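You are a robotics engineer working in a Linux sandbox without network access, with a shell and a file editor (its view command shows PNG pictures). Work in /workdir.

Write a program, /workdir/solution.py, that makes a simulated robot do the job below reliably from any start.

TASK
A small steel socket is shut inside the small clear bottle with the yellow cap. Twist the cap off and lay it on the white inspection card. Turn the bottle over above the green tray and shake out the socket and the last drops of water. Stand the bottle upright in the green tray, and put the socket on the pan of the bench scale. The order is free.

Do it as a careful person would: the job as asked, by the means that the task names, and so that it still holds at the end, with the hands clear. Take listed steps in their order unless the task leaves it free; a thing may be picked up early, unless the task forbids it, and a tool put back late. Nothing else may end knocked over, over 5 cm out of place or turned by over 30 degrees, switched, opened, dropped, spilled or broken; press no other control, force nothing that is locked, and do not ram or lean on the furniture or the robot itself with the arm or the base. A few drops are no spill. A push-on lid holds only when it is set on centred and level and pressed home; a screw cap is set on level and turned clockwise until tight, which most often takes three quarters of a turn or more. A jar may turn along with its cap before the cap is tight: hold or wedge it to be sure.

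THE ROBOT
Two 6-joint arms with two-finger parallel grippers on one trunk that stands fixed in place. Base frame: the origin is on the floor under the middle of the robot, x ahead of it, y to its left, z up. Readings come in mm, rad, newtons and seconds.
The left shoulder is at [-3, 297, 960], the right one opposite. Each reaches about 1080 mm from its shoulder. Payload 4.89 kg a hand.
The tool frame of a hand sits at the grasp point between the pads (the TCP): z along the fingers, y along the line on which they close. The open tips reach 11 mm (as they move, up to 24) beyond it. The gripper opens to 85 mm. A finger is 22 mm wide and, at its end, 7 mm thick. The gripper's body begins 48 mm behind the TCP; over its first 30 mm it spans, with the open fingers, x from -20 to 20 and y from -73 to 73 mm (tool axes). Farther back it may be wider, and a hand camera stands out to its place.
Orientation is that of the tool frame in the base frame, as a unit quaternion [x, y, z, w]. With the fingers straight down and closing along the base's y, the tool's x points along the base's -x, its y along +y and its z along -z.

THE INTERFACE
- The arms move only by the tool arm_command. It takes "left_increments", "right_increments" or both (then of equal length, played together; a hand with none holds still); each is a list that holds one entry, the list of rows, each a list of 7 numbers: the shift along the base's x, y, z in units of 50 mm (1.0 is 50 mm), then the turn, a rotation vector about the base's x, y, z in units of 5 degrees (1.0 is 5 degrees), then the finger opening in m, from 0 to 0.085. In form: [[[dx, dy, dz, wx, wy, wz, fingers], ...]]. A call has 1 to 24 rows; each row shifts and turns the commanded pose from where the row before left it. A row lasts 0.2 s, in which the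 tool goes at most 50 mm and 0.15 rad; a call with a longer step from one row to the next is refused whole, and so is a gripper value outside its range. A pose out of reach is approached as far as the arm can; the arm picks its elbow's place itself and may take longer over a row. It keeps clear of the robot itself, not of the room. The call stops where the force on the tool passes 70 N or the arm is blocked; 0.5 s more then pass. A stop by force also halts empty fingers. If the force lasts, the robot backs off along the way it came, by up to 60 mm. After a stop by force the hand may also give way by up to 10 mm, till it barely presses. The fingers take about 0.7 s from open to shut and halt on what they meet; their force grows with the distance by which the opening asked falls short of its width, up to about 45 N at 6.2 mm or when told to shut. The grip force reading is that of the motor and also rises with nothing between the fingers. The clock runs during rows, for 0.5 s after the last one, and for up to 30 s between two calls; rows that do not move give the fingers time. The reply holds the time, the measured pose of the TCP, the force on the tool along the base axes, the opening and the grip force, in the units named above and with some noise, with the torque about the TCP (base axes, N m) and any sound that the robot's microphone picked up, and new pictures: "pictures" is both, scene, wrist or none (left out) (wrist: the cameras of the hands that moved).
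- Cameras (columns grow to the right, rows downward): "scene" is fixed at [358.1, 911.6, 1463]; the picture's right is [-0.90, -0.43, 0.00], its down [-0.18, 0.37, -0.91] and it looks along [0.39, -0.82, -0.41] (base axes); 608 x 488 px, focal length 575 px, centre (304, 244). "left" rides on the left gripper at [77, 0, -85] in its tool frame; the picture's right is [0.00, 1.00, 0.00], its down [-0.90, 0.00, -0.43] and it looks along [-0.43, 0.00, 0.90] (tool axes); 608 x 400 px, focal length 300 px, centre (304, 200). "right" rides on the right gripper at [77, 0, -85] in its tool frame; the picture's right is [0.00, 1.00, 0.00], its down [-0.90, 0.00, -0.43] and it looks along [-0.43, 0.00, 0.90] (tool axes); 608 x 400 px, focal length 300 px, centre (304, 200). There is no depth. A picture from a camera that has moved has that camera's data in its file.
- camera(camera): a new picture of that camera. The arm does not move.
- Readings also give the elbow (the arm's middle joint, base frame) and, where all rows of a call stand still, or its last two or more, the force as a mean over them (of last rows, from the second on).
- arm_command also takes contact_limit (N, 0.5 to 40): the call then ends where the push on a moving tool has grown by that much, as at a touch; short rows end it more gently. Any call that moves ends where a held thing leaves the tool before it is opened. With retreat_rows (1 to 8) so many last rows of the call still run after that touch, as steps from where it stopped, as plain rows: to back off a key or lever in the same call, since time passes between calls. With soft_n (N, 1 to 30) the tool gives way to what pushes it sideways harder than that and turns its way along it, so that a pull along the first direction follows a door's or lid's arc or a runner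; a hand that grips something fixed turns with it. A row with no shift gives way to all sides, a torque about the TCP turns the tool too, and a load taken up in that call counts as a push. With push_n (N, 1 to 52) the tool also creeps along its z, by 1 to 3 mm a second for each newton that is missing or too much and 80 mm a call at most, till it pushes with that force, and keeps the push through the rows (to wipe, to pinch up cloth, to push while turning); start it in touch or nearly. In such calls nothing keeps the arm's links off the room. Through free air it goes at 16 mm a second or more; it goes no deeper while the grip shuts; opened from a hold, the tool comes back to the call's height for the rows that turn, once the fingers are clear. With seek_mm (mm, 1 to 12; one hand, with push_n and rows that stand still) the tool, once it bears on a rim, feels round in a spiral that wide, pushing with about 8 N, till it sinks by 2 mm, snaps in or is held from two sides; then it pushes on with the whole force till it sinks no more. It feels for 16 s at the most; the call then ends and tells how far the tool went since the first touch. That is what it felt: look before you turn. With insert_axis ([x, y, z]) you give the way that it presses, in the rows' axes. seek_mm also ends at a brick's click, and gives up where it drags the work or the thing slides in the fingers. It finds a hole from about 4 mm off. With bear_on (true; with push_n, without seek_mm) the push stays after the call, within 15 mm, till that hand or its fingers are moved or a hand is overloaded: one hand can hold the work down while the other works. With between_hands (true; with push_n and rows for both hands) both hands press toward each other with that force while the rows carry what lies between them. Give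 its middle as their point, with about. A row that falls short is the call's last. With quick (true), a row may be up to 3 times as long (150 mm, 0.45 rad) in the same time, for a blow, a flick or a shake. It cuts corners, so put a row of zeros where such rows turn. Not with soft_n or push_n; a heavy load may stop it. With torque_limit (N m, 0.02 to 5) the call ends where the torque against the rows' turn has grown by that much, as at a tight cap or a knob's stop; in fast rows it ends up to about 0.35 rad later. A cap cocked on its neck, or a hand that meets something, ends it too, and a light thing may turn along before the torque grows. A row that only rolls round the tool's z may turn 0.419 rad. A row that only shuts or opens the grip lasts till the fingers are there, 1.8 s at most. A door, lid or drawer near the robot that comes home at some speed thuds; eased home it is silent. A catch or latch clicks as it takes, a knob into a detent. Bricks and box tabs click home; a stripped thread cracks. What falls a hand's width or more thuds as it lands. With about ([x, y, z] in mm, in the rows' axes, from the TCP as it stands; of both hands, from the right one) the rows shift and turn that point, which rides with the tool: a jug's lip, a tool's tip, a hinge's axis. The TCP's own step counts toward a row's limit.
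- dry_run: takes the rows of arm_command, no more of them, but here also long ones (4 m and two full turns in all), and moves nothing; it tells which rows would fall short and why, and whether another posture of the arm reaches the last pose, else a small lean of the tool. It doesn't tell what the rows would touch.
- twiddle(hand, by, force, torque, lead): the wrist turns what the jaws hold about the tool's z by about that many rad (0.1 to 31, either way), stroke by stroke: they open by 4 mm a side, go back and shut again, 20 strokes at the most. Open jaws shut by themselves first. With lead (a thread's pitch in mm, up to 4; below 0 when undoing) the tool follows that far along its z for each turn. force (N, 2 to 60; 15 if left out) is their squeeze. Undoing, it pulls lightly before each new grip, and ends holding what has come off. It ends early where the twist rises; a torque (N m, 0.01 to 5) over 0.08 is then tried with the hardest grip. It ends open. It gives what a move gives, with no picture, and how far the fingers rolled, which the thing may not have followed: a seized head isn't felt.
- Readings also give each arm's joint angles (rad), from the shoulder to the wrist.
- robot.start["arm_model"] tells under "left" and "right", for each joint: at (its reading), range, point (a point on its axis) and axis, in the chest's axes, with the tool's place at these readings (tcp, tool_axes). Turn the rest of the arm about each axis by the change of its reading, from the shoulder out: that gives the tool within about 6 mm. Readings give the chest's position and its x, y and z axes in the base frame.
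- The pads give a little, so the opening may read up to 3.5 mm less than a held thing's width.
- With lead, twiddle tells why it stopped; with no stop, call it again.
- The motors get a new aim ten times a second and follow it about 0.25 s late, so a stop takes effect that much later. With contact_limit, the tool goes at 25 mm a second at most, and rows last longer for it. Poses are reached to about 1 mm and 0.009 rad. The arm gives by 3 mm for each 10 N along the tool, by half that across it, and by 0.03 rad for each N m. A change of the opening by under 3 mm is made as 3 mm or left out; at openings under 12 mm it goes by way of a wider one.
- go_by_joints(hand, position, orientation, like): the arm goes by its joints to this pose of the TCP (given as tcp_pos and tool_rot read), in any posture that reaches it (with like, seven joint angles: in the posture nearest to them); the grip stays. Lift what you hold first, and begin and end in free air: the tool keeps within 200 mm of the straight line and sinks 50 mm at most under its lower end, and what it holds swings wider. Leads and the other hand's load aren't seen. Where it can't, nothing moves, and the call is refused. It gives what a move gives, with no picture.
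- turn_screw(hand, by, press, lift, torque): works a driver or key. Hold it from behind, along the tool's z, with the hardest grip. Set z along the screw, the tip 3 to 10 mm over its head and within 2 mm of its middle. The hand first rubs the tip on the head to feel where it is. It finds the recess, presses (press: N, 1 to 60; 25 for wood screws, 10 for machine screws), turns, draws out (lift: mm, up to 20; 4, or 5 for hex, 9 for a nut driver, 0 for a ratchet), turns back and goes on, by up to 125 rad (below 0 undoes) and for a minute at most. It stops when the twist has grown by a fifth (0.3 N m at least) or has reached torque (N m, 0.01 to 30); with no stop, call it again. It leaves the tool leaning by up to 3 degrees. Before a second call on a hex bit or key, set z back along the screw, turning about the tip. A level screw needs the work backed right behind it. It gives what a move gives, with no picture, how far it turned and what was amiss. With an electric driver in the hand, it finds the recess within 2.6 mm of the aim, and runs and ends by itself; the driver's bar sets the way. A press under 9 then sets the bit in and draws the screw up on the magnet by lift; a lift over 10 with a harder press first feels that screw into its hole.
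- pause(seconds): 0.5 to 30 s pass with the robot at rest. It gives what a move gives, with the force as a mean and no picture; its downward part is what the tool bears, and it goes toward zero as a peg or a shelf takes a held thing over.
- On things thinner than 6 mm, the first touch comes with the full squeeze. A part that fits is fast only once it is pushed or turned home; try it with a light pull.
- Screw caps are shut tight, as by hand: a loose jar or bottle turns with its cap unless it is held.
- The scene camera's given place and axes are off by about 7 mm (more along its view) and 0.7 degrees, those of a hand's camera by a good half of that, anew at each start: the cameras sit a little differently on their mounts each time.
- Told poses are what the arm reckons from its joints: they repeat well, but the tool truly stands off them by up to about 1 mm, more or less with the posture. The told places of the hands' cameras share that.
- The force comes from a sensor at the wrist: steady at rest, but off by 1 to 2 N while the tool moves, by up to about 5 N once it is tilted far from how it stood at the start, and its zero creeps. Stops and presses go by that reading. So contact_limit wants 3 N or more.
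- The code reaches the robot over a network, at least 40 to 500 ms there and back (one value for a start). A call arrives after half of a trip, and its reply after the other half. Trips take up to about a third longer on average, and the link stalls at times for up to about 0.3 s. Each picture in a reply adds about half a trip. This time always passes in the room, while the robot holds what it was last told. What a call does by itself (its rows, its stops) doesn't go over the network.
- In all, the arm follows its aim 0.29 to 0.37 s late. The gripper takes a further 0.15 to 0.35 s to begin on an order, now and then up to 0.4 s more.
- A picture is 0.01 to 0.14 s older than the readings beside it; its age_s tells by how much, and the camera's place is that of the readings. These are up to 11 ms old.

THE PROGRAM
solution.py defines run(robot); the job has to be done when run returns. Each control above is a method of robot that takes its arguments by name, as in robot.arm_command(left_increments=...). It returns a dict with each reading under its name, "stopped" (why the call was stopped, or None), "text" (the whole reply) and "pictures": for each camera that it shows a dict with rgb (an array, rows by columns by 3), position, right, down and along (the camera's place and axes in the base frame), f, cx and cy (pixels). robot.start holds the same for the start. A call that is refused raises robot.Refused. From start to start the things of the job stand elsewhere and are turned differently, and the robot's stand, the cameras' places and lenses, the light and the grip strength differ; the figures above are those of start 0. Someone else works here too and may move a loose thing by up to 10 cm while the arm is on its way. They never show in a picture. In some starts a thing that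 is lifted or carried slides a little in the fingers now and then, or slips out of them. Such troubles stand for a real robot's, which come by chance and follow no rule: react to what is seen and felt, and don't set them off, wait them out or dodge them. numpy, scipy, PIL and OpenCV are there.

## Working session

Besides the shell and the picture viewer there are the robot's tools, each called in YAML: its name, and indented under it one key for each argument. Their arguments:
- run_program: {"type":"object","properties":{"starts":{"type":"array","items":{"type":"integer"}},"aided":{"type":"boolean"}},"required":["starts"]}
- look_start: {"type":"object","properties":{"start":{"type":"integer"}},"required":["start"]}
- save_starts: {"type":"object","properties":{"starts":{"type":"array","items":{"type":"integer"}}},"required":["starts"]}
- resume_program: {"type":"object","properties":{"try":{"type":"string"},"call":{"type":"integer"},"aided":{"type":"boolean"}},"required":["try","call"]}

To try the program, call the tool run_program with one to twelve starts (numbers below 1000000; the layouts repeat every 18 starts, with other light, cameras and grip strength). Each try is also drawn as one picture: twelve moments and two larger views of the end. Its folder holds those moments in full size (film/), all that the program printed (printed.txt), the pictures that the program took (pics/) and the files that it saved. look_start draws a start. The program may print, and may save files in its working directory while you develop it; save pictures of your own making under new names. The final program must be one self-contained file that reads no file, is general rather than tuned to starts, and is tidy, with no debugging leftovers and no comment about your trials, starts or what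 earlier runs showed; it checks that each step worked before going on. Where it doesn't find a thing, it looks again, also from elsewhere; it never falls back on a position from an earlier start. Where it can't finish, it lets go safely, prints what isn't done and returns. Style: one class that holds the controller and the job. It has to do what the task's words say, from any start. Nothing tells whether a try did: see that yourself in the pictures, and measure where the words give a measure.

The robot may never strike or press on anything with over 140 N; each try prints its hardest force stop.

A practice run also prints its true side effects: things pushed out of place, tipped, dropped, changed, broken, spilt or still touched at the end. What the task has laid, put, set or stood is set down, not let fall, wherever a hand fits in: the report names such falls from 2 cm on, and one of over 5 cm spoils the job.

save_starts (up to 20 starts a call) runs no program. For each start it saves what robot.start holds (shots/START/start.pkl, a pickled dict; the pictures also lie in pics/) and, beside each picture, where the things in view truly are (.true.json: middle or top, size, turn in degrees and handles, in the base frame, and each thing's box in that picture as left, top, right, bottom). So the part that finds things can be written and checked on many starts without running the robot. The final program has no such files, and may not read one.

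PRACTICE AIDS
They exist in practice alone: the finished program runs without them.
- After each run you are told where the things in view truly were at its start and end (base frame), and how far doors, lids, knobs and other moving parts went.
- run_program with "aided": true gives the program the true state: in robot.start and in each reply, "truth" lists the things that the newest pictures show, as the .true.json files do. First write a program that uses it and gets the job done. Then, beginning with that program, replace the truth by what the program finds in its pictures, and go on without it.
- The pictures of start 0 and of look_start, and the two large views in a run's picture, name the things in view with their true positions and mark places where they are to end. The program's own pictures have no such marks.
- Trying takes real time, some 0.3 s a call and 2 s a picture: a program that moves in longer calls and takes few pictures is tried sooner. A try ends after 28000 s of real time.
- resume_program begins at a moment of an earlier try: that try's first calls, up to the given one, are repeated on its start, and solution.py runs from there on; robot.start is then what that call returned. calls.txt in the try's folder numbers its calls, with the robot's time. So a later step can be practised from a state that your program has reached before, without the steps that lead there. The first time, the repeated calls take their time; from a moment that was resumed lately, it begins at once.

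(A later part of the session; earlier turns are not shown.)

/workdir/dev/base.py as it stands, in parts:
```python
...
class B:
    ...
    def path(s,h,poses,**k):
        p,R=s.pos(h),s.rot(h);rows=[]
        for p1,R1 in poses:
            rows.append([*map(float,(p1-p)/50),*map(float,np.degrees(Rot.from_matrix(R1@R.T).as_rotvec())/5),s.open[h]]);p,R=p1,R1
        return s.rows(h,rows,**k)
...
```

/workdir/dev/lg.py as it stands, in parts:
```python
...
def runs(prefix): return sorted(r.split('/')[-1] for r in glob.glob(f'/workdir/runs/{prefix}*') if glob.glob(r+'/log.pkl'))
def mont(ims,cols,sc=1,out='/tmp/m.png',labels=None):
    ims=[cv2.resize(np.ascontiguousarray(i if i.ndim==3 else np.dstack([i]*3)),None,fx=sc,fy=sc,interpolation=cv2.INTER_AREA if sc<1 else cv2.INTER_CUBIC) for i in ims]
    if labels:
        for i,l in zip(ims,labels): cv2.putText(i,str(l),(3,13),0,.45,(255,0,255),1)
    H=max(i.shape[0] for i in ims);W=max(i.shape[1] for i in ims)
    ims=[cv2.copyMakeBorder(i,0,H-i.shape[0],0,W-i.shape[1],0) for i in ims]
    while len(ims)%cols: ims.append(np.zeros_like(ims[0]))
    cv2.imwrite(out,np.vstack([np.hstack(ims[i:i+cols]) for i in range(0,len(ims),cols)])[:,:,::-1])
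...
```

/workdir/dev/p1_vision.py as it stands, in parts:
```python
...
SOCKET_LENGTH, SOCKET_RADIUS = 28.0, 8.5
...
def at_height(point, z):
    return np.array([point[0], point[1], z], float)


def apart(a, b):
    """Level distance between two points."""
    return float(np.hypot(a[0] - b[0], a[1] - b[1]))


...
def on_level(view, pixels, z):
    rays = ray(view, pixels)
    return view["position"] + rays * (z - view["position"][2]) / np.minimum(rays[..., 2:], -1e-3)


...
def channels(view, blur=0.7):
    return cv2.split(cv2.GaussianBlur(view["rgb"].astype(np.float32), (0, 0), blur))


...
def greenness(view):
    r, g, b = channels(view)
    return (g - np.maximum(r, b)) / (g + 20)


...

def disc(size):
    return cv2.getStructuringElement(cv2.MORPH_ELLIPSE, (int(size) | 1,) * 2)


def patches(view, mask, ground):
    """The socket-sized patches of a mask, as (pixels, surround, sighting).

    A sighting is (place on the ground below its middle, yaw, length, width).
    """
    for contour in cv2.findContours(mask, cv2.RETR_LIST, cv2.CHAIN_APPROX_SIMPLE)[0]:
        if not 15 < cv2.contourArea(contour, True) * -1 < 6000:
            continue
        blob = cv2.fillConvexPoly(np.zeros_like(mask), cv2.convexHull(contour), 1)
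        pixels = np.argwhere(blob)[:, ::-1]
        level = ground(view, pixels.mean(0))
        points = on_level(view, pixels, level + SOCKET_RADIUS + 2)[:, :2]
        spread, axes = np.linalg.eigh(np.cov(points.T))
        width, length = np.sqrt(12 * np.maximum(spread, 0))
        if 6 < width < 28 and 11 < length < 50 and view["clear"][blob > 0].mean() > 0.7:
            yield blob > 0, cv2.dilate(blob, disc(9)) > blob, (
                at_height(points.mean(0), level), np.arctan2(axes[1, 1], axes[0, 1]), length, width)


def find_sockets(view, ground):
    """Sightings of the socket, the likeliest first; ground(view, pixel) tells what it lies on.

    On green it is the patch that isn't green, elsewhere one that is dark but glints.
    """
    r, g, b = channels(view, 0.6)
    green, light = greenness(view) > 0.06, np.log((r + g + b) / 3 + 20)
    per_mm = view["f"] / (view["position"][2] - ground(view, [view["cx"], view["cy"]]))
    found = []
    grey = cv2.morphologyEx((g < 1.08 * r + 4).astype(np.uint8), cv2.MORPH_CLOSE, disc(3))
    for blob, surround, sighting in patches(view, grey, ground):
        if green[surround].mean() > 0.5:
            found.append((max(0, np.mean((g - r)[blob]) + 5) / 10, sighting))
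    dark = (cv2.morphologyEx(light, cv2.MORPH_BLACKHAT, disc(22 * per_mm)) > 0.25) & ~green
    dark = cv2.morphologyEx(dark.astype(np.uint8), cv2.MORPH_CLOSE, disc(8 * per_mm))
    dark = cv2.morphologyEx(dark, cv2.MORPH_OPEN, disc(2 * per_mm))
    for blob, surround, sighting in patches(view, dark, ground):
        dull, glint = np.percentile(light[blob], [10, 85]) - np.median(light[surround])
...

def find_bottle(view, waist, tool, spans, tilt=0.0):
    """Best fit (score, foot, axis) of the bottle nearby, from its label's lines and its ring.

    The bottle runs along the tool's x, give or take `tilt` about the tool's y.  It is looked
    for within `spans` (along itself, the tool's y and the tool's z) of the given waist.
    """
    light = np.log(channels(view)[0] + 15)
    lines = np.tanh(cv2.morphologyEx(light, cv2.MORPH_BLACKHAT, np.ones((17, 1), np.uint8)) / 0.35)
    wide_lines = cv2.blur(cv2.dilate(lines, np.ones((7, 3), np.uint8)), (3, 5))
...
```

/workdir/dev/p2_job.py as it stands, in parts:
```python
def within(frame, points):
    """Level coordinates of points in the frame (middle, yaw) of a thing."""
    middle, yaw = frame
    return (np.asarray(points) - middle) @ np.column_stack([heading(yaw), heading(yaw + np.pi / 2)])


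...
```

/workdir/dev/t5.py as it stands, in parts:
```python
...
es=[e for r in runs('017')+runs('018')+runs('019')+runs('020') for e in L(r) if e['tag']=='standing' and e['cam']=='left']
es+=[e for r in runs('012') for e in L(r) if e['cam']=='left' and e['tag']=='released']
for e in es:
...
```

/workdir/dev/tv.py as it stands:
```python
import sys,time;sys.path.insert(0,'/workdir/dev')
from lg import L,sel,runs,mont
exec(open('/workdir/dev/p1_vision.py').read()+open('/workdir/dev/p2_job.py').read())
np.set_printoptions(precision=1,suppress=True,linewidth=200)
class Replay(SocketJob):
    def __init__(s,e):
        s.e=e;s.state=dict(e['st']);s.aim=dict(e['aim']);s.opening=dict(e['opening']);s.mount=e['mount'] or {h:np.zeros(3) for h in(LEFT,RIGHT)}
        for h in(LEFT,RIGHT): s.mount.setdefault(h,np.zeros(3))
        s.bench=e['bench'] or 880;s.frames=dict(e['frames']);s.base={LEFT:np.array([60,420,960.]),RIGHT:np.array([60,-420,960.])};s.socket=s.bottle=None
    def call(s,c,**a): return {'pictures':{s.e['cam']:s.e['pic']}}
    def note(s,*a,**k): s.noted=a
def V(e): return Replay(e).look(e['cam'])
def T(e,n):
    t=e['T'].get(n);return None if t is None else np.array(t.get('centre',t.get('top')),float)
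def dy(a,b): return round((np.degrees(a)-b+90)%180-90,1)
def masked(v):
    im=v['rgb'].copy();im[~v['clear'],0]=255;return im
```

```bash
cd /workdir/dev; python3 - <<'E'
s=open('p1_vision.py').read()
i=s.index('def disc(');j=s.index('def find_bottle')
s=s[:i]+'''def disc(size):
    return cv2.getStructuringElement(cv2.MORPH_ELLIPSE, (int(size) | 1,) * 2)


def sighting(view, blob, level, height):
    """A patch this high above a level, as (place on the level, yaw, length, width)."""
    points = on_level(view, np.argwhere(blob)[:, ::-1], level + height)[:, :2]
    spread, axes = np.linalg.eigh(np.cov(points.T))
    width, length = np.sqrt(12 * np.maximum(spread, 0))
    return at_height(points.mean(0), level), np.arctan2(axes[1, 1], axes[0, 1]), length, width


def patches(view, mask, level):
    """The socket-sized patches of a mask, as (sighting, pixels, surrounding pixels)."""
    count, labels, stats, _ = cv2.connectedComponentsWithStats(mask)
    for label in range(1, count):
        if 15 <= stats[label, cv2.CC_STAT_AREA] <= 6000:
            hull = cv2.convexHull(cv2.findNonZero((labels == label).astype(np.uint8)))
            blob = cv2.fillConvexPoly(np.zeros_like(mask), hull, 1)
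            seen = sighting(view, blob, level, SOCKET_RADIUS + 2)
            if 11 < seen[2] < 50 and 6 < seen[3] < 28 and view["clear"][blob > 0].mean() > 0.7:
                yield seen, blob > 0, cv2.dilate(blob, disc(9)) > blob


def find_steel_on_green(view, level):
    """Sightings of patches that aren't green but are ringed by green, the best match first."""
    r, g, _ = channels(view, 0.6)
    green = greenness(view) > 0.06
    mask = cv2.morphologyEx((g < 1.08 * r + 4).astype(np.uint8), cv2.MORPH_CLOSE, disc(3))
    found = []
    for seen, blob, surround in patches(view, mask, level):
        if green[surround].mean() > 0.5:
            flaw = abs(np.log(seen[2] * seen[3] / 400)) + max(0, np.mean((g - r)[blob]) + 5) / 10
            # A socket that stands on end mirrors the green with all but its top.
            found.append((flaw, seen if seen[2] > 20 else sighting(view, blob, level, SOCKET_LENGTH)))
    return [seen for _, seen in sorted(found, key=lambda entry: entry[0])]


def find_steel_on_pale(view, level):
    """Sightings of patches that are darker than the wood or metal round them, but glint."""
    r, g, b = channels(view, 0.6)
    light = np.log((r + g + b) / 3 + 20)
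    per_mm = view["f"] / (view["position"][2] - level)
    mask = cv2.morphologyEx(light, cv2.MORPH_BLACKHAT, disc(22 * per_mm)) > 0.25
    mask = (mask & (greenness(view) < 0.06)).astype(np.uint8)
    mask = cv2.morphologyEx(cv2.morphologyEx(mask, cv2.MORPH_CLOSE, disc(8 * per_mm)),
                            cv2.MORPH_OPEN, disc(2 * per_mm))
    found = []
    for seen, blob, surround in patches(view, mask, level):
        core = cv2.erode(blob.astype(np.uint8), disc(5 * per_mm)) > 0
        if core.any() and seen[3] > 11 and np.mean((g - b)[core]) < 60:
            plain = np.percentile(light[surround], 70)
            if np.percentile(light[blob], 10) < plain - 0.35 < np.percentile(light[core], 90):
                found.append(seen)
    return found


'''+s[j:]
open('p1_vision.py','w').write(s)
E
cat > t8.py <<'E'
from t2 import *
es=[e for r in runs('011')+runs('012') for e in L(r) if e['tag'] in('put','end') or e['tag'].startswith(('pick_socket','watch_tray/empty'))]
for e in es:
    s=T(e,'10 mm socket')
    if s is None or s[2]>920: continue
    v=V(e);pan=s[2]>902
    f=find_steel_on_pale(v,898) if pan else find_steel_on_green(v,884)
    if not pan: f=[x for x in f if (np.abs(within(e['frames']['tray'],x[0]))<[175,130]).all()]
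    d=[apart(x[0],s) for x in f];k=int(np.argmin(d)) if d else -1
    if pan or k!=0 or len(f)>1 or d[k]>4: print(e['run'],e['tag'][:10],e['cam'],'rank',k,'err',(f[k][0]-s)[:2] if f else '',*(np.round(f[k][2:]) if f else ''),'| others',[x[0][:2].round().tolist() for i,x in enumerate(f) if i!=k and apart(x[0],[760,150])<350])
E
python3 t8.py
```

```text
011_start4 watch_tray right rank 0 err [2.3 4.4] 31.0 13.0 | others []
011_start4 pick_socke left rank 0 err [0.6 2.4] 28.0 12.0 | others [[790.0, 335.0], [777.0, 328.0], [904.0, 297.0]]
011_start4 put left rank 2 err [-3.  -0.2] 32.0 17.0 | others [[634.0, -13.0], [635.0, 49.0]]
011_start4 end left rank 2 err [-4.4  0.1] 30.0 17.0 | others [[631.0, -13.0], [633.0, 50.0]]
011_start6 watch_tray right rank 0 err [ 4.2 -2.3] 27.0 19.0 | others []
012_start10 watch_tray right rank 0 err [2.5 4.6] 28.0 19.0 | others []
012_start10 pick_socke left rank 0 err [0.1 1.9] 31.0 11.0 | others [[604.0, 213.0]]
012_start10 pick_socke left rank 0 err [0.2 1.3] 29.0 11.0 | others [[604.0, 214.0]]
012_start10 put left rank 2 err [-2.3  1.9] 28.0 20.0 | others [[636.0, -11.0], [637.0, 51.0]]
012_start10 end left rank 2 err [-1.2  1.7] 27.0 18.0 | others [[634.0, -12.0], [637.0, 51.0]]
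012_start12 put left rank 0 err [-0.8 -0.9] 31.0 17.0 | others []
012_start12 end left rank 2 err [-0.5 -1.7] 30.0 17.0 | others [[634.0, -15.0], [637.0, 49.0]]
012_start13 watch_tray right rank 0 err [  91.2 -129.3] 15.0 11.0 | others []
012_start14 watch_tray right rank 0 err [ 6.9 12.2] 31.0 26.0 | others []
012_start15 put left rank 0 err [ 0.2 -0.7] 32.0 17.0 | others []
012_start15 end left rank 3 err [ 1.5 -0.9] 29.0 17.0 | others [[636.0, 36.0], [639.0, 99.0], [709.0, -167.0]]
012_start16 watch_tray right rank 0 err [ 1.7 11.9] 25.0 12.0 | others []
012_start16 pick_socke left rank 0 err [ 0.4 -0.5] 28.0 12.0 | others [[906.0, 258.0]]
012_start16 put left rank 0 err [-1.  -0.8] 31.0 17.0 | others []
012_start16 end left rank 2 err [-1.3 -0.5] 31.0 17.0 | others [[670.0, 130.0], [685.0, 49.0]]
012_start17 put left rank 1 err [-2.7  0.2] 30.0 18.0 | others [[637.0, 49.0]]
012_start17 end left rank 3 err [-1.9  0.4] 30.0 17.0 | others [[633.0, -13.0], [635.0, 50.0]]
012_start18 watch_tray right rank 0 err [ 1.2 13. ] 39.0 13.0 | others []
012_start19 put left rank 0 err [-0.9  0.2] 30.0 17.0 | others []
012_start19 end left rank 2 err [-0.3  0.5] 29.0 16.0 | others [[635.0, -14.0], [637.0, 50.0]]
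012_start20 watch_tray right rank 0 err [ 0.3 12.3] 16.0 12.0 | others []
012_start20 pick_socke left rank 0 err [1.  0.9] 15.0 14.0 | others [[858.0, 395.0]]
012_start20 put left rank 0 err [-0.7 -0.7] 21.0 15.0 | others []
012_start20 end left rank 2 err [-2.1  0.6] 17.0 12.0 | others [[634.0, -14.0], [636.0, 49.0]]
012_start7 watch_tray right rank 0 err [ 6.2 10.1] 29.0 18.0 | others []
```

```bash
cd /workdir/dev; cat > /tmp/a.py <<'E'
import sys;sys.path.insert(0,'/workdir/dev')
from t2 import *
es=[e for r in runs('011')+runs('012') for e in L(r) if e['tag'].startswith(('pick_socket','watch_tray','released','end')) and 'tray' in e['frames']]
tr=[];ims=[]
for e in es:
    s=T(e,'10 mm socket');v=V(e)
    r,g,b=channels(v,.6);green=greenness(v)>.06
    mask = cv2.morphologyEx((g < 1.08 * r + 4).astype(np.uint8), cv2.MORPH_CLOSE, disc(3))
    for seen,blob,sur in patches(v,mask,884):
        if green[sur].mean()>.5 and (np.abs(within(e['frames']['tray'],seen[0]))<[175,130]).all():
            lum=(r+g+b)/3
            row=[seen[2],seen[3],np.mean((g-r)[blob]),green[sur].mean(),mask[blob].mean(),np.percentile(lum[blob],90)/np.median(lum[sur]),lum[blob].std()/lum[blob].mean()]
            ys,xs=np.nonzero(blob);h=max(12,int(1.0*max(np.ptp(ys),np.ptp(xs))))
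            if s is not None and apart(seen[0],s)<25: tr.append(row)
            else:
                print(len(ims),e['run'],e['tag'][:10],seen[0][:2],np.round(row,2).tolist())
                ims.append(cv2.resize(cv2.getRectSubPix(v['rgb'],(2*h,2*h),(xs.mean(),ys.mean())),(150,150),interpolation=cv2.INTER_CUBIC))
np.set_printoptions(precision=2);print(len(tr));print(np.percentile(tr,[0,5,50,95,100],axis=0))
mont(ims,8,labels=list(range(len(ims))))
E
python3 /tmp/a.py
```

```text
0 011_start4 pick_socke [789.8 327.5] [12.95, 6.85, 12.21, 0.99, 0.94, 1.36, 0.06]
1 011_start4 pick_socke [776.  319.3] [12.22, 8.49, 17.36, 1.0, 0.9, 1.45, 0.05]
2 011_start4 pick_socke [909.8 287. ] [13.02, 7.06, 19.05, 0.99, 0.67, 2.02, 0.27]
3 012_start10 pick_socke [604.1 213.4] [42.88, 11.94, 14.37, 1.0, 0.8, 1.28, 0.07]
4 012_start10 pick_socke [604.3 214.1] [34.35, 10.12, 17.15, 1.0, 0.74, 1.16, 0.05]
5 012_start10 end [624.  231.9] [44.95, 18.51, 11.96, 1.0, 0.8, 1.47, 0.14]
6 012_start10 end [615.8 305.1] [17.12, 9.2, 8.17, 1.0, 0.93, 1.16, 0.09]
7 012_start13 watch_tray [861.3 345.6] [15.88, 11.49, 13.42, 1.0, 0.95, 1.2, 0.07]
8 012_start15 released [892.  479.3] [24.84, 7.35, 3.07, 1.0, 0.83, 1.61, 0.15]
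9 012_start16 pick_socke [914.3 254.6] [11.26, 8.81, 15.28, 0.98, 0.72, 2.2, 0.21]
10 012_start19 released [973.8 358. ] [30.73, 6.5, 7.43, 0.96, 0.94, 1.42, 0.11]
11 012_start20 watch_tray [725.7 389.1] [16.58, 12.39, -2.65, 1.0, 0.96, 1.07, 0.23]
12 012_start20 released [926.3 434.5] [24.26, 7.16, 7.54, 1.0, 0.74, 1.66, 0.16]
13 012_start20 pick_socke [865.9 392.6] [11.47, 6.82, 19.65, 0.99, 0.72, 1.88, 0.09]
65
[[ 14.77   9.54 -18.61   0.96   0.81   1.47   0.07]
 [ 16.18  11.08 -13.09   0.98   0.86   1.71   0.17]
 [ 28.42  12.82  -0.97   1.     0.93   2.04   0.27]
 [ 33.03  18.63   7.23   1.     0.98   2.76   0.37]
 [ 39.57  26.19   9.34   1.     1.     4.72   0.47]]
```

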